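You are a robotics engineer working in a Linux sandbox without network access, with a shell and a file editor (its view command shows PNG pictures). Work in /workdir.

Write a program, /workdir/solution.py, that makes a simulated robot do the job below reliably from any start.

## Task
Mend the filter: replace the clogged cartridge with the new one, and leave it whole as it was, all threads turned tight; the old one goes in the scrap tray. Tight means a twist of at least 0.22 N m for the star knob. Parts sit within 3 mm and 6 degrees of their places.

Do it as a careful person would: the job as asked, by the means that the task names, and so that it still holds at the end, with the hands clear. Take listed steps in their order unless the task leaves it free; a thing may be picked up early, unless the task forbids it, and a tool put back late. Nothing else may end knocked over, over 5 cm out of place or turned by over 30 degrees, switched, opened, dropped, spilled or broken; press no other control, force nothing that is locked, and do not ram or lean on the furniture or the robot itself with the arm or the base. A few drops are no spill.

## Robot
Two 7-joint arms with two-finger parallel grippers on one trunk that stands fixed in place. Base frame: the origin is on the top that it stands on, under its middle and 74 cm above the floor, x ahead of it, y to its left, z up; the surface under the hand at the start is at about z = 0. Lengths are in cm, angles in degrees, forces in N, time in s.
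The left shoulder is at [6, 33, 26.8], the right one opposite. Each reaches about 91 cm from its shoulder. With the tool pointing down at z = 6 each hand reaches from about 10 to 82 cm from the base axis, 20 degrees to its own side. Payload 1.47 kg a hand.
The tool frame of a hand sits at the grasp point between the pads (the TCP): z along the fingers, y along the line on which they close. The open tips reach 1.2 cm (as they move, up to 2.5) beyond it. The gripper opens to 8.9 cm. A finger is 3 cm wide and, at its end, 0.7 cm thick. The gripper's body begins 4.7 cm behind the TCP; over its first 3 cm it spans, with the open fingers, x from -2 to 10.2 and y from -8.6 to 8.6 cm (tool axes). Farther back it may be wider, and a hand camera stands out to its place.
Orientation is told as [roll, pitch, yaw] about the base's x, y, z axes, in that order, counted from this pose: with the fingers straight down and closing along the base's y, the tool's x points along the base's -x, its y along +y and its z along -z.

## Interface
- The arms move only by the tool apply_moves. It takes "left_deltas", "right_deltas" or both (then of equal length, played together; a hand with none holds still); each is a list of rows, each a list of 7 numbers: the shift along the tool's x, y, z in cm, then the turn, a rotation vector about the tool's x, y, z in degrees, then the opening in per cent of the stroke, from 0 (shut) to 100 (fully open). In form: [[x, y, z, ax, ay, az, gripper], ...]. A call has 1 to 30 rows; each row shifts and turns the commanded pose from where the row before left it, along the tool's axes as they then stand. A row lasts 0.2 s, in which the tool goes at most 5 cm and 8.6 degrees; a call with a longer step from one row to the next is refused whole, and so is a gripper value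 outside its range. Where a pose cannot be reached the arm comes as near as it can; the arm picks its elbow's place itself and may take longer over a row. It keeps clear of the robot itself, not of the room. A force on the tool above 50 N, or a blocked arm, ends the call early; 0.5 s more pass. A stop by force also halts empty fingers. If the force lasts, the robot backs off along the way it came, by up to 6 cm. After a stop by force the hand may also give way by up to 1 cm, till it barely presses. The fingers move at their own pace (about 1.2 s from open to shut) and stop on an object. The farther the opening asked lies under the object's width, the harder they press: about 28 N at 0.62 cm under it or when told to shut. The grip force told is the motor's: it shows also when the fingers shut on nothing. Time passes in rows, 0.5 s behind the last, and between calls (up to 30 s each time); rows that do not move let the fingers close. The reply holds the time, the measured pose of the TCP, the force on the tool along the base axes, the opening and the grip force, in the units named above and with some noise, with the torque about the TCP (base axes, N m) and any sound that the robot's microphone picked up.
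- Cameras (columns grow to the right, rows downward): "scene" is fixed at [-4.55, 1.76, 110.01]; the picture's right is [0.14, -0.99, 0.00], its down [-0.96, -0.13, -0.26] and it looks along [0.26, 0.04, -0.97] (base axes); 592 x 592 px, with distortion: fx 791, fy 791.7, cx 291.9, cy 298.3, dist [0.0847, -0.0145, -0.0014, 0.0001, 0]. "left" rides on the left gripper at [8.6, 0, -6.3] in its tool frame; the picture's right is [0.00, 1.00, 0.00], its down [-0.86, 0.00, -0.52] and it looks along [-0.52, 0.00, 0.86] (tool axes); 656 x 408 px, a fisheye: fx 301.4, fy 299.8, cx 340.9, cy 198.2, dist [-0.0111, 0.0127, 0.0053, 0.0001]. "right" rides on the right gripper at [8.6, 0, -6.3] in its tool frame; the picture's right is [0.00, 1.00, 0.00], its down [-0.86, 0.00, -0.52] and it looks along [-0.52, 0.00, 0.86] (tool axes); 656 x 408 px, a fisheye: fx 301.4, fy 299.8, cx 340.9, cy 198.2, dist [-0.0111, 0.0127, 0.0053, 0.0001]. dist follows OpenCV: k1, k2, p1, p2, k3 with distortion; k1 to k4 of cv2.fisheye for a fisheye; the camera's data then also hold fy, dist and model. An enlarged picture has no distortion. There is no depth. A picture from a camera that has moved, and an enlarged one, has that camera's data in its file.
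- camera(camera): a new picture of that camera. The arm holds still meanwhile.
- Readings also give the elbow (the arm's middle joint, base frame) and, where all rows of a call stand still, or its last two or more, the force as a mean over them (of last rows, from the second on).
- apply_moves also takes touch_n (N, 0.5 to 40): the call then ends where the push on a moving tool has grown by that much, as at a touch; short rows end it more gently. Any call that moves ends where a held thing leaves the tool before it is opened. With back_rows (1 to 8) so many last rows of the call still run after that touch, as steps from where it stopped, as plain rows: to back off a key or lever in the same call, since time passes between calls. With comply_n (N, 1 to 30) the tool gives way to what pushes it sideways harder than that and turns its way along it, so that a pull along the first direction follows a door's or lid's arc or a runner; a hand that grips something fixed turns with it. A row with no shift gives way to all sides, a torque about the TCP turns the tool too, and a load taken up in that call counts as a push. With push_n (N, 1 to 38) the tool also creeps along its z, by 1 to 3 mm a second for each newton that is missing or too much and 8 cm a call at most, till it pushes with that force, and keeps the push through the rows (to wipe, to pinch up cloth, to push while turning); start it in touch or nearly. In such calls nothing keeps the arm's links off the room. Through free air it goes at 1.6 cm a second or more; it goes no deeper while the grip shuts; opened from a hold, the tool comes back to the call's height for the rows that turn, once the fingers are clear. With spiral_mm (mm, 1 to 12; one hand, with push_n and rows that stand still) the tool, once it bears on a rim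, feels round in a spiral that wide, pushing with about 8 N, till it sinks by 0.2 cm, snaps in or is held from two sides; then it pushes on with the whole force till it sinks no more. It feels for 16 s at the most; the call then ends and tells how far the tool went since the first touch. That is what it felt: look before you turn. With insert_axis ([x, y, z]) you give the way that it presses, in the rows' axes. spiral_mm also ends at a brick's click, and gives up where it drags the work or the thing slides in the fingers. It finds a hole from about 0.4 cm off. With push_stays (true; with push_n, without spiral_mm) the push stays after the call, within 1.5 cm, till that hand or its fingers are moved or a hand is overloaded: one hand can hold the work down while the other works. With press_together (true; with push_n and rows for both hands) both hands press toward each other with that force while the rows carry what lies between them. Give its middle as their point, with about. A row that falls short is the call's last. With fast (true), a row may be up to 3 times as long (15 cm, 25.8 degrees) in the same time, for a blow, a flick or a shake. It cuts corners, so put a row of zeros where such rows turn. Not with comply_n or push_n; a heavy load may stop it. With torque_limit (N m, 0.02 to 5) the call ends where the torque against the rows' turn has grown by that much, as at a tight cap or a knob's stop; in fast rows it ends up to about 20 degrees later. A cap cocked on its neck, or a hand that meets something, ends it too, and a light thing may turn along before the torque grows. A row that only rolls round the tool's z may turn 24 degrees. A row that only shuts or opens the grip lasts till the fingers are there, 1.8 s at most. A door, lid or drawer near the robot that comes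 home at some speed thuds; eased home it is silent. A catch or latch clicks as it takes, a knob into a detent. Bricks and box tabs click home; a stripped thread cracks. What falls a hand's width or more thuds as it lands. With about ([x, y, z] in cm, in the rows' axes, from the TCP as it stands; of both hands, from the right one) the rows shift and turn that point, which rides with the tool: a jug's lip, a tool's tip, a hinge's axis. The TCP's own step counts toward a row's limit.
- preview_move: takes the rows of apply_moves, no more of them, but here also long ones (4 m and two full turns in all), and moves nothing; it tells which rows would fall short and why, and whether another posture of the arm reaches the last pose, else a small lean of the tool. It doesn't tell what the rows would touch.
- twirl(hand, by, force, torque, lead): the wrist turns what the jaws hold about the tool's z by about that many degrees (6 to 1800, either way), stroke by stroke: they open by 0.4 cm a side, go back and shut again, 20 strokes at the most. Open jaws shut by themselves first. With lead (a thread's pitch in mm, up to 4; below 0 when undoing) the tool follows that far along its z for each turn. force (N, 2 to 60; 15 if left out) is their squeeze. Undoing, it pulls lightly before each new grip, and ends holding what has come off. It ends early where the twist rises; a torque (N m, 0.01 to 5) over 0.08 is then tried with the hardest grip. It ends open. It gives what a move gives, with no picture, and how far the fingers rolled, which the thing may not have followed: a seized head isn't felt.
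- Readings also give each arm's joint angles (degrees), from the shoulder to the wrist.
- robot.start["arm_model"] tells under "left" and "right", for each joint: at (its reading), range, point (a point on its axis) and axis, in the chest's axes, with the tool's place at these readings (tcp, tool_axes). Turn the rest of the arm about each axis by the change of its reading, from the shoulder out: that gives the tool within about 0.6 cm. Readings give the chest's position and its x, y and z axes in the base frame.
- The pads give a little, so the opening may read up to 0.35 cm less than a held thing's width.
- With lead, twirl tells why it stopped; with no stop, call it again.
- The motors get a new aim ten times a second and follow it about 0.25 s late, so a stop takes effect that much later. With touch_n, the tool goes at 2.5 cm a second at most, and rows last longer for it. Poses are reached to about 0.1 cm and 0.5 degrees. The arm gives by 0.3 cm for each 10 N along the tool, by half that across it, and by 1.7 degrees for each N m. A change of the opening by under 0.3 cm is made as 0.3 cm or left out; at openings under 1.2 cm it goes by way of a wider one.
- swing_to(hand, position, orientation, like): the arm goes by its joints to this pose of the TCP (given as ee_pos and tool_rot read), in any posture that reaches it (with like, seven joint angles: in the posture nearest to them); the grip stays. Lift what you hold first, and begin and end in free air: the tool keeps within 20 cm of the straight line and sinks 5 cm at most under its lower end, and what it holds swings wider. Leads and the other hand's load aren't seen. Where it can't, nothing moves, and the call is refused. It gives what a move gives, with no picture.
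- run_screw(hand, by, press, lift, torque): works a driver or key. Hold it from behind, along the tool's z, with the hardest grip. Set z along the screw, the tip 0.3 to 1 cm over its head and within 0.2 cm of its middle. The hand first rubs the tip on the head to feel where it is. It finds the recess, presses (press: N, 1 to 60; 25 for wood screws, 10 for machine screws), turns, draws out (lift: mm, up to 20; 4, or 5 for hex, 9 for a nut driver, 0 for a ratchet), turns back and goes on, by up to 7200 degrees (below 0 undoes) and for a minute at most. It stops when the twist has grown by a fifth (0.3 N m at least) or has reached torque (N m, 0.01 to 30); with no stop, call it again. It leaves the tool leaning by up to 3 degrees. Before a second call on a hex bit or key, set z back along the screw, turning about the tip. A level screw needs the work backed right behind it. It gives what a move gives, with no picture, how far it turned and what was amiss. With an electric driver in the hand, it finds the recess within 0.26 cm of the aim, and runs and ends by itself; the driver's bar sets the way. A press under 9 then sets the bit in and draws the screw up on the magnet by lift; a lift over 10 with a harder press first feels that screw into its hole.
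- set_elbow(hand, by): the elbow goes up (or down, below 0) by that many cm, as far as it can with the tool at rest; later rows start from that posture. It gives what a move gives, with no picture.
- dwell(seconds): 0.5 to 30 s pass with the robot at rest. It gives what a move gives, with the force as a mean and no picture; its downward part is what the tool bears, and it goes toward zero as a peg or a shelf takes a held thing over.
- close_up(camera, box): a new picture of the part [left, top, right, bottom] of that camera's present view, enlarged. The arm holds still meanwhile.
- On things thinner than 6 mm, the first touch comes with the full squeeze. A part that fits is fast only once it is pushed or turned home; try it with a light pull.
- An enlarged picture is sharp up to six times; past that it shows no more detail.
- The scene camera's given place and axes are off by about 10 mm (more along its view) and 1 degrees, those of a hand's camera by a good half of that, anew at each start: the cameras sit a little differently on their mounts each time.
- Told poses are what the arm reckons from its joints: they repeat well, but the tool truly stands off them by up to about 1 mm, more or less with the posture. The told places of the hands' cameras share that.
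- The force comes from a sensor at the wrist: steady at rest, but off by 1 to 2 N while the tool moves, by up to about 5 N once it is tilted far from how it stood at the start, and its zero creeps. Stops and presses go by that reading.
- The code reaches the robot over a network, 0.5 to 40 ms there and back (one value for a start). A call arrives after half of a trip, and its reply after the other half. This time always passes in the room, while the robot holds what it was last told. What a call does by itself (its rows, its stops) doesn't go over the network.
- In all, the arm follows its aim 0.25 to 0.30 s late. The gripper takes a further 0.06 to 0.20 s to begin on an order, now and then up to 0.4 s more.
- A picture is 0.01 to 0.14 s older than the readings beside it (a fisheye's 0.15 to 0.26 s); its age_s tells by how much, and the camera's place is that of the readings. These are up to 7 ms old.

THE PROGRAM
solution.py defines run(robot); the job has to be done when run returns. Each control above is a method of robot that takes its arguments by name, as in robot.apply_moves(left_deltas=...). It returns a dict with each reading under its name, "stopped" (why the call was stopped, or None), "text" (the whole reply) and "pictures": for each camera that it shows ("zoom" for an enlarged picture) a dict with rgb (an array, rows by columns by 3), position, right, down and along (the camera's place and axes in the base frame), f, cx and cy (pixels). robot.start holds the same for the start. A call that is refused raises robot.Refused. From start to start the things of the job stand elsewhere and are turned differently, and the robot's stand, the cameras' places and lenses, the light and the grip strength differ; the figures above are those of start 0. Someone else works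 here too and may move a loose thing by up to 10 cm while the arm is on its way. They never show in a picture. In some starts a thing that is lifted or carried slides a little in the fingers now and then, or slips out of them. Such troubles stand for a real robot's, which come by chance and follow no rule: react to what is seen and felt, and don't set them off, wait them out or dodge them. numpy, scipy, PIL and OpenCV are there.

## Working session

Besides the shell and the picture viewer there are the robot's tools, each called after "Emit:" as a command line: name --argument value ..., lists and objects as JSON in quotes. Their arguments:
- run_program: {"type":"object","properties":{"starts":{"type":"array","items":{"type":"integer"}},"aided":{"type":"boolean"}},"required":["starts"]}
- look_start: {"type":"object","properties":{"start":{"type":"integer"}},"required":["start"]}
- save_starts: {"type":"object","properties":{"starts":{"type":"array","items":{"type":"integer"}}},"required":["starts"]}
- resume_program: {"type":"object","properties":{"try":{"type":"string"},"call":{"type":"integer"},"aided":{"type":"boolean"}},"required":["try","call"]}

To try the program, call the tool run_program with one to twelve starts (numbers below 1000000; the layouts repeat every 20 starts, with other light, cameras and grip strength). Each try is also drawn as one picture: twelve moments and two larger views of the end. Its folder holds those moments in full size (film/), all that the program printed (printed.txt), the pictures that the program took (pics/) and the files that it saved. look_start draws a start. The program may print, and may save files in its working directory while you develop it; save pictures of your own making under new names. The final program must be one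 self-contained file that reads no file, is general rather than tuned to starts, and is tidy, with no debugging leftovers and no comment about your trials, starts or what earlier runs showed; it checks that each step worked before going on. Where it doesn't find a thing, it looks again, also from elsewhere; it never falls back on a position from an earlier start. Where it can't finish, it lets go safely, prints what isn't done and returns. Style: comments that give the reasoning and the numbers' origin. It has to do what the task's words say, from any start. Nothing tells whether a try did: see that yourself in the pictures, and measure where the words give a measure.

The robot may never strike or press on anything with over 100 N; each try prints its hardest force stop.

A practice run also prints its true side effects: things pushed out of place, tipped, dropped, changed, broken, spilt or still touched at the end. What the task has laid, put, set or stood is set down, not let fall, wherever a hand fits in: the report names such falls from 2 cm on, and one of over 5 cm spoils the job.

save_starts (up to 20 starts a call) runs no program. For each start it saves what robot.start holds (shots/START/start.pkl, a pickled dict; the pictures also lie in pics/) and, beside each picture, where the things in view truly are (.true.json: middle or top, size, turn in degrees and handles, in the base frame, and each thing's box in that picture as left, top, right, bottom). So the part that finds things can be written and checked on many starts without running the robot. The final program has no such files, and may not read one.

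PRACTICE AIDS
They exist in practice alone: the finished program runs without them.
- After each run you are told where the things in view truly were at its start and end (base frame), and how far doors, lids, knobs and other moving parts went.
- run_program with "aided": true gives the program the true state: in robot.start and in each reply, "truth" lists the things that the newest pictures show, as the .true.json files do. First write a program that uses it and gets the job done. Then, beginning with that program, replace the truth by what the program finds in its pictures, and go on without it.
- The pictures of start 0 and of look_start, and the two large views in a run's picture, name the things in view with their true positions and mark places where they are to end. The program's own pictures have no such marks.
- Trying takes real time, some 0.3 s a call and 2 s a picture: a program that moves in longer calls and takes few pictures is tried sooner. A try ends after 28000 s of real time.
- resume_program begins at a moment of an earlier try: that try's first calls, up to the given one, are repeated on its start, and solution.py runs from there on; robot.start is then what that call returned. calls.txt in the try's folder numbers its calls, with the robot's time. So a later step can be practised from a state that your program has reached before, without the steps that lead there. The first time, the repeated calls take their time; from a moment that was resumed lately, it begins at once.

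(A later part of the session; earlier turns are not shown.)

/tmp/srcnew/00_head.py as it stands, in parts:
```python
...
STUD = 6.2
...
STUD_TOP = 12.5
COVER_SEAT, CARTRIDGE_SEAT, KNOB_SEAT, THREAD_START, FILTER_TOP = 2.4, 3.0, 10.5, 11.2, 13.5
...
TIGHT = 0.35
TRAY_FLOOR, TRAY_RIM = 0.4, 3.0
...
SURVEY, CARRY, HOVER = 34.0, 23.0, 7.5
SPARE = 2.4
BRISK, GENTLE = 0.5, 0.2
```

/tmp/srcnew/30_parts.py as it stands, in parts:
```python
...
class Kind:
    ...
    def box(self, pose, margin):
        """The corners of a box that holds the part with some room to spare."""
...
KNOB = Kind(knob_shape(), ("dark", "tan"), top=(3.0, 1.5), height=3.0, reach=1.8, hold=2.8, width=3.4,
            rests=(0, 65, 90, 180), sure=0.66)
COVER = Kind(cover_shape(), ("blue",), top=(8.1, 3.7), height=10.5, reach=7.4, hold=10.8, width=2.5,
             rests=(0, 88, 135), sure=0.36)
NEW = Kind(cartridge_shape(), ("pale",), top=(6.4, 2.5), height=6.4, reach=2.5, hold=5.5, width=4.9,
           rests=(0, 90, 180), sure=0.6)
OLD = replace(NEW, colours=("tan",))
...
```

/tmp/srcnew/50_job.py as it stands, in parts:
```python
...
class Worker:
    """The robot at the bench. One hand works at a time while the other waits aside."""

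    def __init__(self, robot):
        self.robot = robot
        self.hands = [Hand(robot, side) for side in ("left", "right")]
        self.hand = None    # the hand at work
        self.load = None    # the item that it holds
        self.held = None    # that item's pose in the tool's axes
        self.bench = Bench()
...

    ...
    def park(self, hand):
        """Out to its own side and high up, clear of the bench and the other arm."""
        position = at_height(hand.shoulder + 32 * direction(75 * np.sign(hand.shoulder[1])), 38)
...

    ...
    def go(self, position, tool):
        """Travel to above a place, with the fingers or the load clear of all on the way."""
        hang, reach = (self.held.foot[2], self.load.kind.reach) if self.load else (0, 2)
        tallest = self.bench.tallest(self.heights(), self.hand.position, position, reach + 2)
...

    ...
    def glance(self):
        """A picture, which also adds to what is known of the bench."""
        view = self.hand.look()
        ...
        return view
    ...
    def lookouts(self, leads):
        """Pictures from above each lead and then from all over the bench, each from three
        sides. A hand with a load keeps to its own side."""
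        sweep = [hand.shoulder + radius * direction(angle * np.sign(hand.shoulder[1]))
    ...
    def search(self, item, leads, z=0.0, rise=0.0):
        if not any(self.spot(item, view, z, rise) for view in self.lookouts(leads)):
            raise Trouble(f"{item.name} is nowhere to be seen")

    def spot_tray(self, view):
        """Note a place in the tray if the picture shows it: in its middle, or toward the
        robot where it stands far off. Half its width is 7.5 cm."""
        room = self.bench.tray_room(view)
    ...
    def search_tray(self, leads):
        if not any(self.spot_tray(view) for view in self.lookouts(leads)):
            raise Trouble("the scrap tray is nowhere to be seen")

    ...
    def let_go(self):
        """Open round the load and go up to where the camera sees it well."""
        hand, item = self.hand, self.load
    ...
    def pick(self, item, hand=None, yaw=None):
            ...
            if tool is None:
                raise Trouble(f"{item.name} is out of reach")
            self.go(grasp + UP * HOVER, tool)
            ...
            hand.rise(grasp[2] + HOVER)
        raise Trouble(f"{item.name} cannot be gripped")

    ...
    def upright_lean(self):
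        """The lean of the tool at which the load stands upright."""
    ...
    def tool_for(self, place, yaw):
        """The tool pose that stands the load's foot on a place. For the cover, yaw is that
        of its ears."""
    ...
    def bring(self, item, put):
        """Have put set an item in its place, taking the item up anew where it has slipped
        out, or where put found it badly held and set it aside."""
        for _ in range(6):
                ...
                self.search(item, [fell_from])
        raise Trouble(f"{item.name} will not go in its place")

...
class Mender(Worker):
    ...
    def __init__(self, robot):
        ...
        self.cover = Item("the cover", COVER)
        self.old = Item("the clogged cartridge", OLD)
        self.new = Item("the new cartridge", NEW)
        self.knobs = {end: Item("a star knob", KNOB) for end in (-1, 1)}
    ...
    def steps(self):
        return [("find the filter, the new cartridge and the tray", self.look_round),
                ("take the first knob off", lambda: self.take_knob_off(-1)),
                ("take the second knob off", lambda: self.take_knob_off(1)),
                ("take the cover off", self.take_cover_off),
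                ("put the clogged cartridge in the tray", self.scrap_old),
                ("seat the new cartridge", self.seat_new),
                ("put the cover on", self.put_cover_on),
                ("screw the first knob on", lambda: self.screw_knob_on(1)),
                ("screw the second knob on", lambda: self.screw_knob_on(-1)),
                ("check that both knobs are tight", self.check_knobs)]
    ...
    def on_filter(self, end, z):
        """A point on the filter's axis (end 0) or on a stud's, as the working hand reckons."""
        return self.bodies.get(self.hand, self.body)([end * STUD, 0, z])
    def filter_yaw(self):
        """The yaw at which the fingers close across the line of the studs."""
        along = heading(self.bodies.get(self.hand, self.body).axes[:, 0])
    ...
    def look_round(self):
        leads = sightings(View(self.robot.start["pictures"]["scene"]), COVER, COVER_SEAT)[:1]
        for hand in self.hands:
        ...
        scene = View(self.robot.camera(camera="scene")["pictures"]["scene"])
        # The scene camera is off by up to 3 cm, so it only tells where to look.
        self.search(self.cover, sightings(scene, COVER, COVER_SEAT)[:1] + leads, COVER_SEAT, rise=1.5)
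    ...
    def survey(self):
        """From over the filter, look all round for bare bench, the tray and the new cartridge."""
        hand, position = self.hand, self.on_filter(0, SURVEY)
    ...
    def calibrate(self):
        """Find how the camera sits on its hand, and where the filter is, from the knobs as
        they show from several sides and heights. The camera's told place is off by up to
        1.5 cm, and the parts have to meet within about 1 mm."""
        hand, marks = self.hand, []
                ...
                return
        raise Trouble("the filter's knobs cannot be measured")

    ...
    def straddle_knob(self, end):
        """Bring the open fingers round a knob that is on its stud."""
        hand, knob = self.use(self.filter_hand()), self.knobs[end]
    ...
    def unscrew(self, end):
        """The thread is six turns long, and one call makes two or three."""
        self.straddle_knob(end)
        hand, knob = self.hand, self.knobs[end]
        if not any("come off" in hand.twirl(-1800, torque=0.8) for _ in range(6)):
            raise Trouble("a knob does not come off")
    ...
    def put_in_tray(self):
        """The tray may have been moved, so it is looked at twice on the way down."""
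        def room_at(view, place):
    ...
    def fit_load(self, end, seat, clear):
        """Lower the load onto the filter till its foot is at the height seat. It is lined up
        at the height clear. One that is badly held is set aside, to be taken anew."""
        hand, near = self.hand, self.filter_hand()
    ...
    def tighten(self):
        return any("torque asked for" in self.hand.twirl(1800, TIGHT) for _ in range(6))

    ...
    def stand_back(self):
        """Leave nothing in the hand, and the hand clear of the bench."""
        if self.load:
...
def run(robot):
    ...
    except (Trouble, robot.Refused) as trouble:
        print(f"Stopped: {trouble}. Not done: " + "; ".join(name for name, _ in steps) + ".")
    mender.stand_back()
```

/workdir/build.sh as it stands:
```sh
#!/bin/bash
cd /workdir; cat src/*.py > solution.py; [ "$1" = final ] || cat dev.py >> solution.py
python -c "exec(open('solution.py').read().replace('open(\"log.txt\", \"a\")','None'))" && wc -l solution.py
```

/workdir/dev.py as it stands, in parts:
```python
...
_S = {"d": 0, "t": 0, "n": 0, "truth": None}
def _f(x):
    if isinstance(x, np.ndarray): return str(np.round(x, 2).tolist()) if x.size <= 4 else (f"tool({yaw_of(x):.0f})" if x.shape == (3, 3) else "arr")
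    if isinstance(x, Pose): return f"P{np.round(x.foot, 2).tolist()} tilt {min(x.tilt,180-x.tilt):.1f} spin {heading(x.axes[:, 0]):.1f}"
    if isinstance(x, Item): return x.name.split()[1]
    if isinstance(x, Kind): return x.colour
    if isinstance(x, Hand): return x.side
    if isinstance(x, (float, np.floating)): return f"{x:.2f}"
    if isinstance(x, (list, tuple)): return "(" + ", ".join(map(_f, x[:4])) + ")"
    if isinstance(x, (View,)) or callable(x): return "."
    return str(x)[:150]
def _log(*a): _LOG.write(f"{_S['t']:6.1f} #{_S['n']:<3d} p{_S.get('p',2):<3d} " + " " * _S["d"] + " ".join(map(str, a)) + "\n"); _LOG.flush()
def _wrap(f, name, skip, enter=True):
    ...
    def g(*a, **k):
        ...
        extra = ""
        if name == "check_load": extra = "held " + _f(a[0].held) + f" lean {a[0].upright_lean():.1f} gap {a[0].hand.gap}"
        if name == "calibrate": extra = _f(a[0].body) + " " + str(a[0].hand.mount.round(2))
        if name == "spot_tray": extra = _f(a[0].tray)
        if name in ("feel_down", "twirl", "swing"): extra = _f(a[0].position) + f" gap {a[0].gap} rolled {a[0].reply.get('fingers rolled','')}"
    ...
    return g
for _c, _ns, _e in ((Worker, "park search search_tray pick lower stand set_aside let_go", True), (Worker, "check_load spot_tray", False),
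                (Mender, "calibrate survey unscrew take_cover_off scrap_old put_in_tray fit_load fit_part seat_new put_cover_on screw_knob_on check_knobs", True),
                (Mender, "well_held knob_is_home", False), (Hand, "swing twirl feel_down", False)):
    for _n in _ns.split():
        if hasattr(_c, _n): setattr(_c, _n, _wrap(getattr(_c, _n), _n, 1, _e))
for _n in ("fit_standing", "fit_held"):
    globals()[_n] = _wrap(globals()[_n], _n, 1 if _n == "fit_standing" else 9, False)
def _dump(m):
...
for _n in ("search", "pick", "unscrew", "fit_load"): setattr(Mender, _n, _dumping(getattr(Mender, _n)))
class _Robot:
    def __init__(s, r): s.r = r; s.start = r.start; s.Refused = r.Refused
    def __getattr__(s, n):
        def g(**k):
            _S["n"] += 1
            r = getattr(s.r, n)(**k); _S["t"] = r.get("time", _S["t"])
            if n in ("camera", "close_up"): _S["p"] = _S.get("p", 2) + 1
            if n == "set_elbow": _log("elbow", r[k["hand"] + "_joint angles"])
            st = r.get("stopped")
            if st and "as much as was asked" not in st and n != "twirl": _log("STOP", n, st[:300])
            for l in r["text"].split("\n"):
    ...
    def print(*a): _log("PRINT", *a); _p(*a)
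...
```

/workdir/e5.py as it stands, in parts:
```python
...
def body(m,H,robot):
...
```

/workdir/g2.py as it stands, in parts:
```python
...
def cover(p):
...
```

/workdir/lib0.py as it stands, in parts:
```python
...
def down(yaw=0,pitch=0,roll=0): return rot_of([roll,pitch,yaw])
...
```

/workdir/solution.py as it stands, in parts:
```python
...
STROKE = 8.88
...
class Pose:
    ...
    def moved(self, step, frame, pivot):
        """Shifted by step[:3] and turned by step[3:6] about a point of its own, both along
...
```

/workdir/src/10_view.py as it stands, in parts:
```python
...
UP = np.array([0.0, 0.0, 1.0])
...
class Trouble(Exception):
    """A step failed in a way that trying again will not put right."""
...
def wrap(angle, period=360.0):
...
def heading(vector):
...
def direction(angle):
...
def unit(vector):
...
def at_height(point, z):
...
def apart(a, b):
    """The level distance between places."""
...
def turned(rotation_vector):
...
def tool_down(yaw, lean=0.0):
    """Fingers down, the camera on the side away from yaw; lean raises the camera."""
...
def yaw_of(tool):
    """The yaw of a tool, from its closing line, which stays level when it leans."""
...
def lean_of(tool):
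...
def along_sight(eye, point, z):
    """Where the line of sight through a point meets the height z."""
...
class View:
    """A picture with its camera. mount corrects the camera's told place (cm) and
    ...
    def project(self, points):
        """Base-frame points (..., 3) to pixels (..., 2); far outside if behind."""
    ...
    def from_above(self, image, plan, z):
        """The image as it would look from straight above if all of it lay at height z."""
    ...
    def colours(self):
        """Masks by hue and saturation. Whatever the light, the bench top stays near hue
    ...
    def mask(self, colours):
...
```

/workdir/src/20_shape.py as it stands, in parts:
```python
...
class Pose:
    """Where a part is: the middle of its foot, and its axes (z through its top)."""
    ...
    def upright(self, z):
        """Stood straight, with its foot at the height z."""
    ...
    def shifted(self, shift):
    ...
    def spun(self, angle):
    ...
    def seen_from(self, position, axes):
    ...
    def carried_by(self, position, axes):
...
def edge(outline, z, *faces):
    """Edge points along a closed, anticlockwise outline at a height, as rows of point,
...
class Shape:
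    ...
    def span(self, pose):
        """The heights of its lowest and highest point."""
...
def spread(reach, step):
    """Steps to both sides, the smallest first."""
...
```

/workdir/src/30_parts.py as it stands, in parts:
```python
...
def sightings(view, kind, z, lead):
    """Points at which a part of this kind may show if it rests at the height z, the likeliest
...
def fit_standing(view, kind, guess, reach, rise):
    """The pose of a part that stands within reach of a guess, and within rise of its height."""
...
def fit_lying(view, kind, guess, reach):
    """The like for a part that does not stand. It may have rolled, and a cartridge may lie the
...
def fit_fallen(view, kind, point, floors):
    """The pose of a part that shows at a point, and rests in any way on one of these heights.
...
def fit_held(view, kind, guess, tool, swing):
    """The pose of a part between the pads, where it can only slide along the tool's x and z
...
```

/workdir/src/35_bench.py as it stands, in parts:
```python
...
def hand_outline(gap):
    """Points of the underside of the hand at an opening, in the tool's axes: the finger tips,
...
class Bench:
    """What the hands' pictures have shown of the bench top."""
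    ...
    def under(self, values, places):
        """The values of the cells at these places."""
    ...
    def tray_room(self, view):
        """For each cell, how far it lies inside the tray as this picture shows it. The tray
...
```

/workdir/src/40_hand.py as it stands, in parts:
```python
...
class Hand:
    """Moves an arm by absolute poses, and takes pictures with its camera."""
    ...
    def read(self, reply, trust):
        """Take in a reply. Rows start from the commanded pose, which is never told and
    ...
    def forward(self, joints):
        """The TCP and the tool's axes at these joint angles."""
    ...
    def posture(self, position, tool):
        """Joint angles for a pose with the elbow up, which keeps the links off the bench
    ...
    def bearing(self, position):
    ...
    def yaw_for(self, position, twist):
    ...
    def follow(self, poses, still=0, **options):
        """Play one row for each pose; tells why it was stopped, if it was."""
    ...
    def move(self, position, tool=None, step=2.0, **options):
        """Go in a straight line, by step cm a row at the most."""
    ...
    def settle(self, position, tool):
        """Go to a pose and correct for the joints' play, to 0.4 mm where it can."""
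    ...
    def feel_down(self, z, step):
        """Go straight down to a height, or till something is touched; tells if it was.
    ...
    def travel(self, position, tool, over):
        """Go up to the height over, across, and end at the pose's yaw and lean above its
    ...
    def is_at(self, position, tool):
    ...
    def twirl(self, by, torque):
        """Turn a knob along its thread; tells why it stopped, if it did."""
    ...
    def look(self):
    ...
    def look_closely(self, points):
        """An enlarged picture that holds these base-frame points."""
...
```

```bash
cd /workdir && cat > src/45_plan.py <<'E'
# --------------------------------------------------------------------------
# Ways to take a part and to put it down
# --------------------------------------------------------------------------

@dataclass(eq=False)
class Item:
    """One loose part, with where it last rested."""
    name: str
    kind: Kind
    must_stand: bool = True
    pose: Pose = None

    @property
    def middle(self):
        return self.pose(UP * self.kind.middle)

    @property
    def lies(self):
        return 20 < self.pose.tilt < 160

    @property
    def facing(self):
        """The direction of its top where it lies, or of the cover's ears where that stands."""
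        if self.lies:
            return heading(self.pose.axes[:, 2])
        return self.pose.spin if self.kind is COVER else 0

    def best_rest(self, axis):
        """Held with its axis so in the tool's axes, the tilt at which it is best put down, and
        a cost for that. Each part rights itself from a tilt of over 20 degrees, so 12 may be left."""
        def cost(rest):
            lean, left = lean_for(axis, rest, MOST_LEAN if self.must_stand else STEEP)
            return (left if left < 12 else 10 * left) + self.must_stand * rest / 3 + abs(lean) / 10

        rest = min(self.kind.rests, key=cost)
        return rest, cost(rest)


def lean_for(axis, tilt, most):
    """The lean of the tool that brings an axis, given in the tool's axes, nearest to a tilt;
    and how far from that tilt it then is."""
    leans = np.arange(LEAST_LEAN, most + 0.1, 0.25)
    rise = axis[0] * np.sin(np.radians(leans)) - axis[2] * np.cos(np.radians(leans))
    left = np.abs(np.degrees(np.arccos(np.clip(rise, -1, 1))) - tilt)
    best = (left + np.abs(leans) / 20).argmin()
    return leans[best], left[best]


@dataclass(frozen=True)
class Grasp:
    """A way to take an item."""
    hand: Hand
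    grip: Grip
    turn: float  # the tool's yaw, counted from the way that the item faces
    lean: float

    def pose(self, item):
        """The TCP and the tool's axes: the tips stay off the floor, the body off the item."""
        position, (low, high) = item.pose(UP * self.grip.height), item.kind.shape.span(item.pose)
        tool = tool_down(item.facing + self.turn, self.lean)
        tips = np.abs(tool[2]) @ [FINGER, 0, TIP]
        return at_height(position, max(position[2], low + tips + 0.15, high - 3.4)), tool

    def likeness(self, other):
        """How far it would fail for the same reason as another: by the fingers or by the body."""
        turn = abs(wrap(self.turn - other.turn))
        return (self.grip is other.grip) * ((turn < 30 or turn > 150) + (turn < 30 and self.lean == other.lean))


def ways_to_take(item, hand):
    """A part that lies is stood up by taking it with the tool leaning back and its top toward
    the camera, and then leaning forward."""
    kind, leans = item.kind, (0, LEAST_LEAN, -15, 15, STEEP)
    grip = kind.other_grip if kind is COVER and item.pose.tilt > 110 else kind.grip
    turns = (0, 180) if item.lies or kind is COVER else range(0, 360, 20)
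    ways = [Grasp(hand, grip, turn, lean) for turn, lean in product(turns, leans)]
    if item.lies:
        ways += [Grasp(hand, kind.other_grip, turn + 90 * kind.other_grip.endwise, 0) for turn in turns]
    return ways


@dataclass(frozen=True)
class Spot:
    """Where and how the load is to be put down."""
    place: np.ndarray
    yaw: float                # of the tool
    tilt: float = 0           # of the load
    most_lean: float = STEEP
    square: bool = False      # whether the load's own x has to lie along yaw


E
cat > src/50_work.py <<'E'
# --------------------------------------------------------------------------
# Finding, taking and putting down
# --------------------------------------------------------------------------

class Worker:
    """The robot at the bench. One hand works at a time while the other waits aside."""

    def __init__(self, robot):
        self.robot = robot
        self.hands = [Hand(robot, side) for side in ("left", "right")]
        self.hand = None    # the hand at work
        self.load = None    # the item that it holds
        self.held = None    # that item's pose in the tool's axes
        self.bench = Bench()
        self.body = None    # the filter's bolted body; its x runs through the studs
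        self.bodies = {}    # the same as each hand reckons it, once its camera is calibrated
        self.items = []
        self.tray = None    # a place well inside the tray

    # Getting about

    def park(self, hand):
        """Out to its own side and high up, clear of the bench and the other arm."""
        position = at_height(hand.shoulder + 32 * direction(75 * np.sign(hand.shoulder[1])), 38)
        tool = tool_down(hand.yaw_for(position, 0))
        hand.rise(SURVEY)
        hand.swing(position, tool)
        if not hand.is_at(position, tool):
            hand.travel(position, tool, SURVEY)

    def use(self, hand):
        if self.hand not in (None, hand):
            self.park(self.hand)
        self.hand = hand
        return hand

    def nearest_hand(self, place):
        return min(self.hands, key=lambda hand: apart(hand.shoulder, place))

    def heights(self, without=None):
        resting = [item for item in self.items if item.pose and item is not self.load]
        return self.bench.heights(self.body, resting, without)

    def go(self, position, tool):
        """Travel to above a place, with the fingers or the load clear of all on the way.
        Leaning back lowers the camera by 2 mm a degree; a steep lean is taken only at the end."""
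        hand, lean = self.hand, lean_of(tool)
        on_the_way = tool_down(yaw_of(tool), min(lean, STEEP))
        points = self.held(self.load.kind.shape.edges[:, 0]) if self.load else np.array([[FINGER, 0, TIP]])
        points = np.r_[points @ hand.tool.T, points @ on_the_way.T]
        tallest = self.bench.tallest(self.heights(), hand.position, position, apart(points, [0, 0]).max() + 2)
        hand.travel(position, on_the_way,
                    max(CARRY - min(0, lean, lean_of(hand.tool)) / 5, tallest - points[:, 2].min() + 2.5))
        if lean > STEEP:
            hand.move(hand.aim, tool)

    def awkwardness(self, hand, position, tool, gap, heights):
        """A cost for a pose of a hand: for being near things, and for the last joint being far
        from its middle. Its ends are at 175 degrees."""
        twist = abs(hand.twist(position, yaw_of(tool)))
        crowding = self.bench.crowding(heights, position + hand_outline(gap) @ tool.T)
        return crowding + twist / 100 if twist < 165 else np.inf

    # Finding

    def confirm(self, item, guess, reach=1.2):
        """Look closely whether an item rests near a guess; if so, note where exactly. Only
        on the bench top is its height known for sure."""
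        kind = item.kind
        view = self.hand.look_closely(kind.box(guess, reach + 0.5))
        pose, score = fit_lying(view, kind, guess, reach) if guess.tilt > 1 else (guess, 0)
        if pose.tilt < 8:
            z = pose.foot[2] if pose.foot[2] > 1 or guess.tilt < 1 else 0
            pose, score = fit_standing(view, kind, pose.upright(z), reach, rise=float(z > 0))
        if score > kind.sure:
            item.pose = pose
        return score > kind.sure

    def glance(self):
        """A picture, which also adds to what is known of the bench."""
        view = self.hand.look()
        self.bench.survey(view)
        return view

    def lookouts(self, leads):
        """Pictures from above each lead and then from all over the bench, each from three
        sides. A hand with a load keeps to its own side."""
        sweep = [hand.shoulder + radius * direction(angle * np.sign(hand.shoulder[1]))
                 for angle, radius in ((-35, 35), (-20, 55), (25, 45), (80, 28)) for hand in self.hands]
        for lead in [*leads, *sorted(sweep, key=lambda place: self.nearest_hand(place) is not self.hand)]:
            hand = self.hand if self.load else self.use(self.nearest_hand(lead))
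            radius = np.clip(apart(lead, hand.shoulder), 25, 58)
            position = at_height(hand.shoulder + radius * direction(hand.bearing(lead)), SURVEY)
            for twist in (0, 120, -120):
                with suppress(Blocked):
                    hand.travel(position, tool_down(hand.yaw_for(position, twist)), SURVEY)
                yield self.glance()

    def spot_standing(self, item, view, z):
        """Check the likeliest places in a picture for an item that stands at the height z."""
        return any(self.confirm(item, Pose(at_height(point, z)))
                   for point in sightings(view, item.kind, z, None)[:3])

    def spot_fallen(self, item, view, lead):
        """Check the likeliest places in a picture for an item that may rest in any way, on the
        bench or on the filter: on its block, or as high as the item's own seat."""
        kind = item.kind
        twins = [other.middle for other in self.items if other.kind is kind and other is not item]
        points = [point for point in sightings(view, kind, 0, lead)
                  if all(apart(along_sight(view.position, point, twin[2]), twin) > 2.5 for twin in twins)]
        ledges = (COVER_SEAT, KNOB_SEAT + 0.3) if kind is KNOB else (COVER_SEAT + 0.3, STUD_TOP - 7.5)
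        for point in points[:3]:
            floors = [0] + [z for z in ledges
                            if apart(along_sight(view.position, point, z + kind.top[0]), self.body.foot) < 9]
            corners = np.array(list(product((-1, 1), repeat=3))) * [kind.reach + 3, kind.reach + 3, 2]
            pose, score = fit_fallen(self.hand.look_closely(point + corners), kind, point, floors)
            if score > kind.sure and all(apart(pose(UP * kind.middle), twin) > 2 for twin in twins):
                item.pose = pose
                return True
        return False

    def search(self, item, lead):
        if not any(self.spot_fallen(item, view, lead) for view in self.lookouts([lead])):
            raise Trouble(f"{item.name} is nowhere to be seen")

    def spot_tray(self, view):
        """Note a place in the tray if the picture shows it: in its middle, or toward the
        robot where it stands far off. Half its width is 7.5 cm."""
        room = self.bench.tray_room(view)
        ease = np.max([hand.ease(self.bench.plan.places) for hand in self.hands], axis=0)
        if room.max() < 5:
            return False
        score = np.where(room > 4.4, room + np.minimum(ease, 2), -np.inf)
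        self.tray = at_height(self.bench.plan.places.reshape(-1, 2)[score.argmax()], TRAY_FLOOR)
        return True

    def search_tray(self, leads):
        if not any(self.spot_tray(view) for view in self.lookouts(leads)):
            raise Trouble("the scrap tray is nowhere to be seen")

    # Taking

    def choose_grasp(self, item, goal, failed):
        """The best way to take an item that has to go to a goal: with room for the hand, fit to
        put the item down upright, unlike those that failed, and by a hand near to both."""
        heights = self.heights(without=item)

        def cost(grasp):
            hand, (position, tool) = grasp.hand, grasp.pose(item)
            return (self.awkwardness(hand, position, tool, grasp.grip.width + SPARE, heights)
                    + item.best_rest(item.pose.axes[:, 2] @ tool)[1] + abs(grasp.lean) / 4
                    + 5 * (grasp.grip is not item.kind.grip) + 12 * sum(map(grasp.likeness, failed))
                    + max(apart(hand.shoulder, position), apart(hand.shoulder, goal)) / 8
                    + max(0, -hand.ease(position)) + 3 * (hand not in self.bodies) + (hand is not self.hand))

        ways = [(cost(grasp), grasp) for hand in self.hands for grasp in ways_to_take(item, hand)]
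        for price, grasp in sorted(ways, key=lambda way: way[0]):
            position, tool = grasp.pose(item)
            if price < np.inf and all(grasp.hand.posture(at_height(position, z), tool) is not None
                                      for z in (position[2], CARRY + 5)):
                return grasp
        raise Trouble(f"{item.name} is out of reach")

    def pick(self, item, goal):
        """Take an item from where it rests, looking at it afresh on the way down."""
        failed = []
        for _ in range(10):
            grasp, axis = self.choose_grasp(item, goal, failed), item.pose.axes[:, 2]
            hand, (position, tool) = self.use(grasp.hand), grasp.pose(item)
            try:
                self.go(position + UP * HOVER, tool)
            except Blocked:
                failed.append(grasp)
                continue
            hand.grip(grasp.grip.width + SPARE)
            if hand.feel_down(position[2] + HOVER, BRISK):
                failed.append(grasp)
            elif not self.confirm(item, item.pose):
                failed.append(grasp)
                self.search(item, item.middle)
            elif axis @ item.pose.axes[:, 2] > 0.95:  # else it calls for another grasp
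                if self.close_on(item, grasp):
                    return
                failed.append(grasp)
        raise Trouble(f"{item.name} cannot be gripped")

    def close_on(self, item, grasp):
        """Go down round an item, grip it and lift it; or come up again without it. One that
        stands is looked at once more, as the fingers would tip it if it had been moved."""
        hand, width, (position, tool) = self.hand, grasp.grip.width, grasp.pose(item)
        hand.settle(position + UP * HOVER, tool)
        if not hand.feel_down(position[2], BRISK) and (item.pose.tilt > 1 or self.confirm(item, item.pose, 0.6)):
            hand.settle(*grasp.pose(item))
            hand.grip(0)
            if abs(hand.gap - width) < 0.35:
                self.take_hold(item, width)
                hand.move(hand.aim + UP * 3, step=0.5)
                return True
            hand.grip(width + SPARE)
        hand.rise(position[2] + HOVER)
        return False

    def take_hold(self, item, width):
        self.load, self.hand.load_width = item, width
        self.held = item.pose.seen_from(self.hand.position, self.hand.tool)

    def load_pose(self):
        return self.held.carried_by(self.hand.position, self.hand.tool)

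    def check_load(self):
        """Measure how the load sits in the fingers now, since it may have slid or swung:
        mostly by little, so the wide search comes second."""
        hand, kind, guess = self.hand, self.load.kind, self.load_pose()
        for swing, margin in ((18, 0.8), (60, 4)):
            lower = guess.shifted(2 * hand.tool[:, 2])
            view = hand.look_closely(np.r_[kind.box(guess, margin), kind.box(lower, margin)])
            pose, score = fit_held(view, kind, guess, hand.tool, swing)
            if score > kind.sure:
                self.held = pose.seen_from(hand.position, hand.tool)
                return True
        return False

    # Putting down

    def pose_for(self, spot, z):
        """The TCP and the tool's axes with the load over a spot and its lowest point at z."""
        kind, lean = self.load.kind, lean_for(self.held.axes[:, 2], spot.tilt, spot.most_lean)[0]
        askew = wrap(heading(tool_down(0, lean) @ self.held.axes[:, 0]), 180) if spot.square else 0
        tool = tool_down(spot.yaw - askew, lean)
        load = self.held.carried_by(np.zeros(3), tool)
        return at_height(spot.place, z) - at_height(load(UP * kind.height / 2), kind.shape.span(load)[0]), tool

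    def load_over(self, spot):
        """How far the load's lowest point is above a spot."""
        return self.load.kind.shape.span(self.load_pose())[0] - spot.place[2]

    def approach(self, spot, clear):
        """Carry the load over a spot, and bring it down to the height clear."""
        self.go(*self.pose_for(spot, clear))
        self.check_load()
        self.hand.move(*self.pose_for(spot, spot.place[2] + self.load_over(spot)), step=1.0)
        return not self.hand.feel_down(self.pose_for(spot, clear)[0][2], BRISK)

    def lower(self, spot, clear):
        """Line the load up over a spot at the height clear, and lower it till it touches.
        Tells how far above the spot it came to rest."""
        hand = self.hand
        hand.settle(*self.pose_for(spot, clear))
        touched = hand.feel_down(self.pose_for(spot, spot.place[2] - 0.6)[0][2], GENTLE)
        self.check_load()
        return self.load_over(spot) if touched else np.inf

    def let_go(self):
        """Open round the load and go up to where the camera sees it well."""
        hand, item, gap = self.hand, self.load, self.hand.load_width + SPARE
        item.pose = self.load_pose()
        self.load = hand.load_width = None
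        hand.grip(gap)
        hand.rise(hand.position[2] + HOVER)
        if lean_of(hand.tool) > STEEP + 1:
            hand.move(hand.aim, tool_down(yaw_of(hand.tool)))

    def spot_at(self, place, tilt):
        """The spot at a place with the yaw that gives the hand most room. A load that is laid
        down has to lie so that it can be taken again with its top toward the camera."""
        hand, heights, axis = self.hand, self.heights(), self.held.axes[:, 2]

        def cost(spot):
            position, tool = self.pose_for(spot, place[2])
            retake = abs(hand.twist(place, heading(-tool @ axis))) / 20 if tilt and self.load.must_stand else 0
            return self.awkwardness(hand, position, tool, hand.load_width + SPARE, heights) + retake

        for spot in sorted((Spot(place, hand.yaw_for(place, twist), tilt) for twist in spread(140, 20)), key=cost):
            if hand.posture(*self.pose_for(spot, place[2])) is not None:
                return spot
        return None

    def free_spot(self, hands, refused):
        """A spot on bare bench near the filter, which these hands reach too. The hand sweeps a
        circle of 13 cm; more room than that is of no use. For a steep lean the arm has to be
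        stretched to between 52 and 57 cm, with a clear lane under the wrist."""
        hand, kind, places, heights = self.hand, self.load.kind, self.bench.plan.places, self.heights()
        tilt = self.load.best_rest(self.held.axes[:, 2])[0]
        steep = lean_for(self.held.axes[:, 2], tilt, MOST_LEAN)[0] > STEEP + 5
        room, radius = self.bench.room(heights > 0), apart(places, hand.shoulder)
        lacks = [self.bench.room(heights > FILTER_TOP) - 15, room - 7 - kind.reach / 2,
                 3 * (apart(places, [0, 0]) - 22), 3 * (57 - radius),  # off the mast; able to lean back
                 *(3 * (other.ease(places) - 6) for other in hands),
                 *(3 * (apart(places, other.shoulder) - 26) for other in self.hands),
                 *(3 * (apart(places, place) - 8) for place in refused)]
        if steep:
            inward = unit(hand.shoulder[:2] - places + 1e-6)
            lacks += [10 * (radius - 52), 10 * (57 - radius),
                      *(self.bench.under(room, places + back * inward) - 9 for back in (8, 16, 24))]
        score = np.minimum(lacks, 0).sum(0) - 0.1 * apart(places, self.body.foot)
        place = at_height(places.reshape(-1, 2)[score.argmax()], 0)
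        refused.append(place)
        return Spot(place, hand.yaw_for(place, 0), tilt, MOST_LEAN) if steep else self.spot_at(place, tilt)

    def set_down(self, spot):
        """Put the load on a level spot that it is over, and see where it rests. Where it is
        laid down the finger tips may touch first, 1 cm early."""
        item, floor = self.load, spot.place[2]
        self.check_load()
        if abs(self.lower(spot, floor + 2)) > (1.3 if spot.tilt else 0.5):
            return False
        self.let_go()
        if not self.confirm(item, item.pose if spot.tilt else item.pose.upright(floor)):
            self.search(item, spot.place)
        return True

    def set_aside(self, hands=()):
        """Put the load on bare bench, as upright as it can be. Tells whether it stands."""
        item, refused = self.load, []
        if not self.load.pose.tilt < 1:
            self.check_load()
        for _ in range(5):
            spot = self.free_spot(hands, refused)
            with suppress(Blocked):
                if spot and self.is_free(spot) and self.approach(spot, 3) and self.set_down(spot):
                    return item.pose.tilt < 8
        raise Trouble(f"there is no free place for {item.name}")

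    def is_free(self, spot):
        """Look from above whether the new cartridge or the tray has been moved to a spot."""
        self.go(self.pose_for(spot, 0)[0], tool_down(spot.yaw, min(lean_of(self.pose_for(spot, 0)[1]), STEEP)))
        view, plan = self.glance(), self.bench.plan
        return view.from_above(view.mask(["pale", "red"]), plan, 0)[apart(plan.places, spot.place) < 4.5].mean() < 0.1

    def bring(self, item, put, goal):
        """Have put set an item in its place, taking the item up anew where it has slipped
        out, or where put found it badly held and set it aside."""
        for _ in range(10):
            try:
                if self.load is not item:
                    self.pick(item, goal)
                if put():
                    return
            except Slipped:
                self.load, fell_from = None, self.hand.position
                self.hand.grip(item.kind.grip.width + SPARE)
                self.search(item, fell_from)
        raise Trouble(f"{item.name} will not go in its place")


E
git mv src/50_job.py src/60_job.py 2>/dev/null || mv src/50_job.py old/50_job_old.py
cat > src/60_job.py <<'E'
# --------------------------------------------------------------------------
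# The job
# --------------------------------------------------------------------------

class Mender(Worker):
    """The steps of the leaflet. The studs are told apart as the ends -1 and 1."""

    def __init__(self, robot):
        super().__init__(robot)
        self.cover = Item("the cover", COVER)
        self.old = Item("the clogged cartridge", OLD, must_stand=False)
        self.new = Item("the new cartridge", NEW)
        self.knobs = {-1: Item("the first knob", KNOB), 1: Item("the second knob", KNOB)}
        self.items = [self.cover, self.old, self.new, *self.knobs.values()]

    def steps(self):
        return [("find the filter, the new cartridge and the tray", self.look_round),
                ("take the first knob off", lambda: self.take_knob_off(-1)),
                ("take the second knob off", lambda: self.take_knob_off(1)),
                ("take the cover off", lambda: self.bring(self.cover, self.set_aside, self.body.foot)),
                ("put the clogged cartridge in the tray", self.scrap_old),
                ("seat the new cartridge", self.seat_new),
                ("put the cover on", self.put_cover_on),
                ("screw the second knob on", lambda: self.screw_knob_on(1, alone=True)),
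                ("screw the first knob on", lambda: self.screw_knob_on(-1, alone=False)),
                ("turn both knobs tight", self.tighten_both)]

    # Where the filter is

    def on_filter(self, end, z):
        """A point on the filter's axis (end 0) or on a stud's, as the working hand reckons."""
        return self.bodies.get(self.hand, self.body)([end * STUD, 0, z])

    def filter_yaw(self):
        """The yaw at which the fingers close across the line of the studs."""
        along = self.bodies.get(self.hand, self.body).spin
        return min((along, along + 180), key=lambda yaw: abs(self.hand.twist(self.body.foot, yaw)))

    def filter_hand(self):
        return min(self.bodies, key=lambda hand: apart(hand.shoulder, self.body.foot))

    def look_round(self):
        """The scene camera is off by up to 3 cm, so it only tells where to look."""
        leads = sightings(View(self.robot.start["pictures"]["scene"]), COVER, COVER_SEAT, None)[:1]
        for hand in self.hands:
            self.park(hand)
        scene = View(self.robot.camera(camera="scene")["pictures"]["scene"])
        leads = sightings(scene, COVER, COVER_SEAT, None)[:1] + leads
        if not any(self.spot_standing(self.cover, view, COVER_SEAT) for view in self.lookouts(leads)):
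            raise Trouble("the filter is nowhere to be seen")
        self.body, first = self.cover.pose.upright(0), self.hand
        for hand in sorted(self.hands, key=lambda hand: hand is not first):
            if hand is first or hand.ease(self.body.foot) > STUD:
                self.use(hand)
                self.calibrate()
                self.survey()
        self.cover.pose = self.body.upright(COVER_SEAT)
        self.old.pose = self.body.upright(CARTRIDGE_SEAT)
        for end, knob in self.knobs.items():
            knob.pose = Pose(self.on_filter(end, KNOB_SEAT))
        if not self.new.pose:
            self.search(self.new, (sightings(scene, NEW, 0, None) + [self.body.foot])[0])
        if self.tray is None:
            self.search_tray([])

    def survey(self):
        """From over the filter, look all round for bare bench, the tray and the new cartridge."""
        hand, position = self.hand, self.on_filter(0, SURVEY)
        for twist in (-135, -45, 45, 135):
            hand.travel(position, tool_down(hand.yaw_for(position, twist)), SURVEY)
            view = self.glance()
            self.spot_tray(view)
            if not self.new.pose:
                self.spot_standing(self.new, view, 0)

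    def calibrate(self):
        """Find how the camera sits on its hand, and where the filter is, from the knobs as
        they show from several sides and heights. The camera's told place is off by up to
        1.5 cm, and the parts have to meet within about 1 mm."""
        hand, marks = self.hand, []

        def body_at(values):
            return Pose([*values[6:8], 0], turned(UP * values[8]))

        def misses(values):
            rows = []
            for picture, end, pixel in marks:
                view, top = View(picture, values[:6]), body_at(values)([end * STUD, 0, FILTER_TOP])
                rows.append((view.project(top) - pixel) * np.linalg.norm(top - view.position) / picture["f"])
            return np.array(rows)

        first = values = np.r_[hand.mount, self.body.foot[:2], self.body.spin]
        doubt = np.array([1, 1, 1, 0.7, 0.7, 0.7, 3, 3, 5])
        # Over which end, how high and at what twist; a second round, if needed, is a little apart.
        stations = [(0, 27, 20), (0, 20, 125), (0, 24, -40), (0, 20, -135), (-1, 19, None), (1, 19, None)]
        for shift in (0, 25):
            for over, z, twist in stations:
                position = self.on_filter(over, z + shift / 10)
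                yaw = self.filter_yaw() if twist is None else hand.yaw_for(position, twist + shift)
                hand.travel(position, tool_down(yaw), SURVEY if not marks else position[2])
                hand.move(position)
                guesses = {end: Pose(self.on_filter(end, KNOB_SEAT)) for end in ([over] if over else [-1, 1])}
                view = hand.look_closely(np.concatenate([KNOB.box(guess, 1.8) for guess in guesses.values()]))
                for end, guess in guesses.items():
                    pose, score = fit_standing(view, KNOB, guess, reach=1.8, rise=2)
                    if score > KNOB.sure:
                        marks.append((view.picture, end, view.project(pose(UP * KNOB.height))))
                values = least_squares(lambda v: np.r_[misses(v).ravel() / 0.02, (v - first) / doubt],
                                       values, loss="soft_l1", x_scale=doubt).x
                hand.mount, self.bodies[hand] = values[:6], body_at(values)
            if len(marks) >= 8 and np.quantile(np.abs(misses(values)), 0.85) < 0.06:
                self.body = self.bodies[hand]
                return
        raise Trouble("the filter's knobs cannot be measured")

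    # Taking apart

    def straddle_knob(self, end):
        """Bring the open fingers round a knob that is on its stud."""
        hand, knob = self.use(self.filter_hand()), self.knobs[end]
        tool = tool_down(self.filter_yaw())
        hover = self.on_filter(end, KNOB_SEAT + KNOB.grip.height + HOVER)
        self.go(hover, tool)
        hand.grip(KNOB.grip.width + 1.6)
        hand.settle(hover, tool)
        if not self.confirm(knob, Pose(self.on_filter(end, KNOB_SEAT)), reach=0.3):
            raise Trouble(f"{knob.name} is not on its stud")
        grasp = self.on_filter(end, knob.pose.foot[2] + KNOB.grip.height)
        if hand.feel_down(grasp[2], BRISK):
            raise Trouble(f"something is in the way of the fingers at {knob.name}")
        hand.settle(grasp, tool)

    def unscrew(self, end):
        """The thread is six turns long, and one call makes two or three."""
        self.straddle_knob(end)
        hand, knob = self.hand, self.knobs[end]
        if not any("come off" in hand.twirl(-1800, torque=0.8) for _ in range(6)):
            raise Trouble(f"{knob.name} does not come off")
        knob.pose = Pose(hand.position - UP * KNOB.grip.height)
        self.take_hold(knob, KNOB.grip.width)

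    def take_knob_off(self, end):
        self.unscrew(end)
        self.bring(self.knobs[end], self.set_aside, self.body.foot)

    def scrap_old(self):
        """One that has fallen into the tray is set down there anew, if it can be gripped."""
        try:
            self.bring(self.old, self.put_in_tray, self.tray)
        except Trouble:
            if self.load or not self.is_in_tray(self.old.middle):
                raise

    def is_in_tray(self, place):
        """Whether a cartridge at a place is clear of the tray's outer edge."""
        self.hand.rise(CARRY)
        return self.bench.under(self.bench.tray_room(self.glance()), place) > OLD.reach - 0.5

    def put_in_tray(self):
        """The tray may have been moved, so it is looked at twice on the way down."""
        spot = self.spot_at(self.tray, self.old.best_rest(self.held.axes[:, 2])[0])
        if spot is None:
            self.set_aside([self.nearest_hand(self.tray)])
            return False
        self.go(*self.pose_for(spot, TRAY_FLOOR))
        if not self.spot_tray(self.glance()):
            self.search_tray([spot.place])
        if apart(spot.place, self.tray) > 3:
            return False
        spot = replace(spot, place=self.tray)
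        return (self.approach(spot, TRAY_RIM + 3)
                and self.bench.under(self.bench.tray_room(self.glance()), spot.place) > 3
                and self.set_down(spot) and self.is_in_tray(self.old.middle))

    # Putting together

    def held_upright(self, within):
        return self.held.axes[2, 2] < -np.cos(np.radians(within))

    def well_held(self):
        """Whether the load sits square enough in the fingers to be fitted. A knob has to be
        turned about its own axis, and its star is only 1.3 cm high."""
        kind = self.load.kind
        tilt, aside, low = (2.5, 0.15, 0.7) if kind is KNOB else (6, 0.8, 1.3)
        x, _, z = self.held(UP * kind.grip.height)
        return self.held_upright(tilt) and abs(x) < aside and z < low

    def seat_spot(self, end, seat):
        """The cover goes back the same way round, where the last joint allows it."""
        place, yaw = self.on_filter(end, seat), self.filter_yaw()
        if self.load.kind is not COVER:
            return Spot(place, yaw)
        ears = heading(tool_down(yaw) @ self.held.axes[:, 0])
        turn = abs(wrap(ears - self.body.spin)) > 90 and abs(self.hand.twist(place, yaw + 180)) < 150
        return Spot(place, yaw + 180 * turn, square=True)

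    def fit_load(self, end, seat, clear):
        """Lower the load onto the filter till its foot is at the height seat. It is lined up
        at the height clear. One that is badly held is set aside, to be taken anew."""
        hand = self.hand
        if hand in self.bodies and self.held_upright(6):
            spot = self.seat_spot(end, seat)
            self.approach(spot, clear)
            for attempt in range(4):
                if not (self.check_load() and self.well_held()):
                    break
                short = self.lower(spot, clear)
                if 0.25 < short < np.inf and attempt:  # caught on a rim again: feel for the hole
                    hand.follow([(hand.aim, hand.aim_tool)], still=2, push_n=8, spiral_mm=3)
                    self.check_load()
                    short = self.load_over(spot)
                if abs(short) < 0.25:
                    return True
                hand.rise(self.pose_for(spot, clear)[0][2])
        self.set_aside([self.filter_hand()])
        return False

    def is_seated(self, item, end, seat):
        """Within the 3 mm that the task allows."""
        place = self.on_filter(end, seat)
        if not self.confirm(item, Pose(place, item.pose.upright(0).axes), reach=0.3):
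            self.search(item, place)
        return item.pose.tilt < 6 and np.linalg.norm(item.pose.foot - place) < 0.3

    def fit_part(self, item, seat, clear):
        def put():
            if not self.fit_load(0, seat, clear):
                return False
            self.let_go()
            return self.is_seated(item, 0, seat)

        self.bring(item, put, self.body.foot)

    def seat_new(self):
        self.fit_part(self.new, CARTRIDGE_SEAT, CARTRIDGE_SEAT + 3.5)

    def put_cover_on(self):
        self.fit_part(self.cover, COVER_SEAT, CARTRIDGE_SEAT + NEW.height + 1.5)

    def tighten(self, by, torque):
        """Turn the knob between the fingers till it takes a twist. Pads that slip on it at
        nearly that twist show as much."""
        for _ in range(6):
            stopped = self.hand.twirl(by, torque)
            slipped_at = re.search(r"at about ([\d.]+) N m", stopped)
            if "torque asked for" in stopped or slipped_at and float(slipped_at[1]) > SNUG - 0.05:
                return True
        return False

    def knob_is_home(self, end):
        self.hand.rise(KNOB_SEAT + KNOB.grip.height + HOVER)
        return self.is_seated(self.knobs[end], end, KNOB_SEAT)

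    def screw_knob_on(self, end, alone):
        """A knob that is alone tips the cover, and runs about 100 degrees past its seat in doing
        so. It is slackened by that much, so that the other can draw the cover level."""
        knob = self.knobs[end]

        def put():
            if not self.fit_load(end, THREAD_START, STUD_TOP + 1.5):
                return False
            self.load, knob.pose = None, self.load_pose()
            snug = self.tighten(1800, SNUG)
            if snug and alone:
                self.hand.twirl(-110, torque=0.8)
            if self.knob_is_home(end) and snug:
                return True
            if apart(knob.pose.foot, self.on_filter(end, 0)) < 0.5:
                self.unscrew(end)
            return False

        self.bring(knob, put, self.body.foot)

    def tighten_both(self):
        for end in (1, -1):
            self.straddle_knob(end)
            if not (self.tighten(180, TIGHT) and self.knob_is_home(end)):
                raise Trouble(f"{self.knobs[end].name} does not get tight")

    def stand_back(self):
        """Leave nothing in the hand, and the hand clear of the bench."""
        def put_down_here():
            self.hand.feel_down(0, BRISK)
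            self.let_go()

        for put_down in (self.set_aside, put_down_here):
            with suppress(Trouble, Slipped, self.robot.Refused):
                if self.hand and self.hand.load_width:
                    put_down()
        with suppress(Trouble, Slipped, self.robot.Refused):
            if self.hand:
                self.park(self.hand)


def run(robot):
    mender = Mender(robot)
    steps = mender.steps()
    try:
        while steps:
            steps[0][1]()
            steps.pop(0)
    except (Trouble, robot.Refused) as trouble:
        print(f"Stopped: {trouble}. Not done: " + "; ".join(name for name, _ in steps) + ".")
    mender.stand_back()
E
python - <<'E'
s=open('/workdir/dev.py').read()
s=s.replace('''f"P{np.round(x.foot, 2).tolist()} tilt {min(x.tilt,180-x.tilt):.1f} spin {heading(x.axes[:, 0]):.1f}"''','''f"P{np.round(x.foot, 2).tolist()} tilt {x.tilt:.1f} spin {heading(x.axes[:, 2] if 20<x.tilt<160 else x.axes[:, 0]):.0f}"''')
s=s.replace("return x.colour","return x.colours[0]")
s=s.replace("    if isinstance(x, Hand): return x.side\n","""    if isinstance(x, Hand): return x.side
    if isinstance(x, Grasp): return f"G({x.hand.side} h{x.grip.height} turn {x.turn} lean {x.lean})"
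    if isinstance(x, Spot): return f"S({_f(x.place)} yaw {x.yaw:.0f} tilt {x.tilt} most {x.most_lean})"
""")
s=s.replace('''f" lean {a[0].upright_lean():.1f} gap {a[0].hand.gap}"''','''f" lean {np.degrees(np.arctan2(a[0].held.axes[0,2],-a[0].held.axes[2,2])):.1f} gap {a[0].hand.gap}"''')
a=s.index('for _c, _ns, _e in'); b=s.index('    for _n in _ns.split()')
s=s[:a]+'''for _c, _ns, _e in ((Worker, "park search search_tray pick lower set_down set_aside let_go", True), (Worker, "check_load spot_tray choose_grasp free_spot close_on", False),
                (Mender, "calibrate survey unscrew scrap_old put_in_tray fit_load fit_part screw_knob_on tighten_both", True),
                (Mender, "well_held is_seated is_in_tray", False), (Hand, "swing twirl feel_down", False)):
'''+s[b:]
s=s.replace('''for _n in ("fit_standing", "fit_held"):
    globals()[_n] = _wrap(globals()[_n], _n, 1 if _n == "fit_standing" else 9, False)''','''for _n in ("fit_standing", "fit_held", "fit_lying", "fit_fallen"):
    globals()[_n] = _wrap(globals()[_n], _n, 2 if _n == "fit_fallen" else 9, False)''')
open('/workdir/dev.py','w').write(s)
E
sed -i "s/s\/fit_standing(\\\\(\[a-z\]\*\\\\), P\[^)\]\*)\/fs \\\\1\/; /s\/fit_standing() ->\/fs\/; s\/fit_lying() ->\/fl\/; /" lg; cat lg; ls src; ./build.sh
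```

```text
#!/bin/bash
# compact log view: lg RUN_DIR
sed 's/fit_standing() ->/fs/; s/fit_lying() ->/fl/; s/tilt 0.0 //g; s/feel_down/fd/; s/ rolled $//; s/fit_held() -> (P[^)]*, \([0-9.]*\))/fh \1/; s/ -> None//; s/   */  /g' /workdir/runs/$1/log.txt | cut -c1-${2:-170}
00_head.py
10_view.py
20_shape.py
30_parts.py
35_bench.py
40_hand.py
45_plan.py
50_work.py
60_job.py
1660 solution.py
```

```bash
cd /workdir && python - <<'E'
s=open('src/50_work.py').read()
s=s.replace('''            z = pose.foot[2] if pose.foot[2] > 1 or guess.tilt < 1 else 0
''','''            z = pose.foot[2] if pose.foot[2] > 0.3 else 0
''')
s=s.replace('''                item.pose = pose
                return True
        return False

    def search(''','''                # Half a turn about its axis does not show; the way round that it was is kept.
                item.pose = pose.spun(180 * (bool(item.pose) and pose.axes[:, 0] @ item.pose.axes[:, 0] < 0))
                return True
        return False

    def search(''')
s=s.replace("        if not self.load.pose.tilt < 1:\n","        if item.pose.tilt > 1:\n")
open('src/50_work.py','w').write(s)
s=open('src/60_job.py').read()
s=s.replace("if self.hand and self.hand.load_width:","if self.load and self.hand.load_width:")
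open('src/60_job.py','w').write(s)

s=open('dev.py').read()
s=s.replace('''            _S["n"] += 1
''','''            _S["n"] += 1
            if n == "apply_moves" and _INJECT: k = _inject(k)
''')
s=s.replace('''class _Robot:''','''_INJECT = 0
_mi = Mender.__init__
def _minit(self, robot):
    _mi(self, robot); _S["m"] = self
    _S["rng"] = np.random.default_rng(int(abs(robot.start["chest position"][0] * 1e4 + robot.start["right_ee_pos"][0] * 1e3 + robot.start["pictures"].get("scene", {"position": [1]})["position"][0] * 1e5)) + _INJECT)
    _S["left"] = {}
Mender.__init__ = _minit
def _inject(k):
    """Drop each item at most once, after a random number of carried rows."""
    m = _S.get("m")
    if not m or not m.load or not m.hand.load_width: return k
    key = m.hand.side + "_deltas"; rows = k[key]; name = m.load.name
    left = _S["left"].setdefault(name, int(_S["rng"].uniform(3, 200 if m.load.kind in (KNOB, COVER) else 90)))
    _S["left"][name] = left - len(rows)
    if not 0 < left <= len(rows): return k
    wide = min(100, 100 * (m.hand.load_width + 0.8) / STROKE); Z = [0] * 6
    head = rows[:max(0, min(left, 22) - 3)] + [r[:6] + [wide] for r in rows[max(0, min(left, 22) - 3):min(left, 22)]]
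    _log("INJECT", name)
    return {key: head + [Z + [wide], Z + [wide], Z + [0], Z + [0]]}
class _Robot:''')
s=s.replace('''            st = r.get("stopped")
''','''            if n == "close_up" and _S.get("m") and "truth" in r: _S["truth"] = r["truth"]
            st = r.get("stopped")
''')
s=s.replace('''        if name == "spot_tray"''','''        if name in ("fit_fallen", "fit_lying") and _S["truth"]:
            c = r[0](UP * a[1].height / 2); T = [t for t in _S["truth"] if "centre" in t]
            if T:
                t = min(T, key=lambda t: np.linalg.norm(t["centre"] - c)); extra = f"TRUE {t['name'][:6]} off {_f(c - t['centre'])} tilt {t['tilt']}"
        if name == "spot_tray"''')
open('dev.py','w').write(s)
E
cat > build.sh <<'E'
#!/bin/bash
# build.sh [final | N (inject seed)]
cd /workdir; cat src/*.py > solution.py; [ "$1" = final ] || sed "s/^_INJECT = 0/_INJECT = ${1:-0}/" dev.py >> solution.py
python -c "exec(open('solution.py').read().replace('open(\"log.txt\", \"a\")','None'))" && wc -l solution.py
E
./build.sh; python -m pyflakes solution.py 2>&1 | head
```

```text
1686 solution.py
python3.13: No module named pyflakes
```

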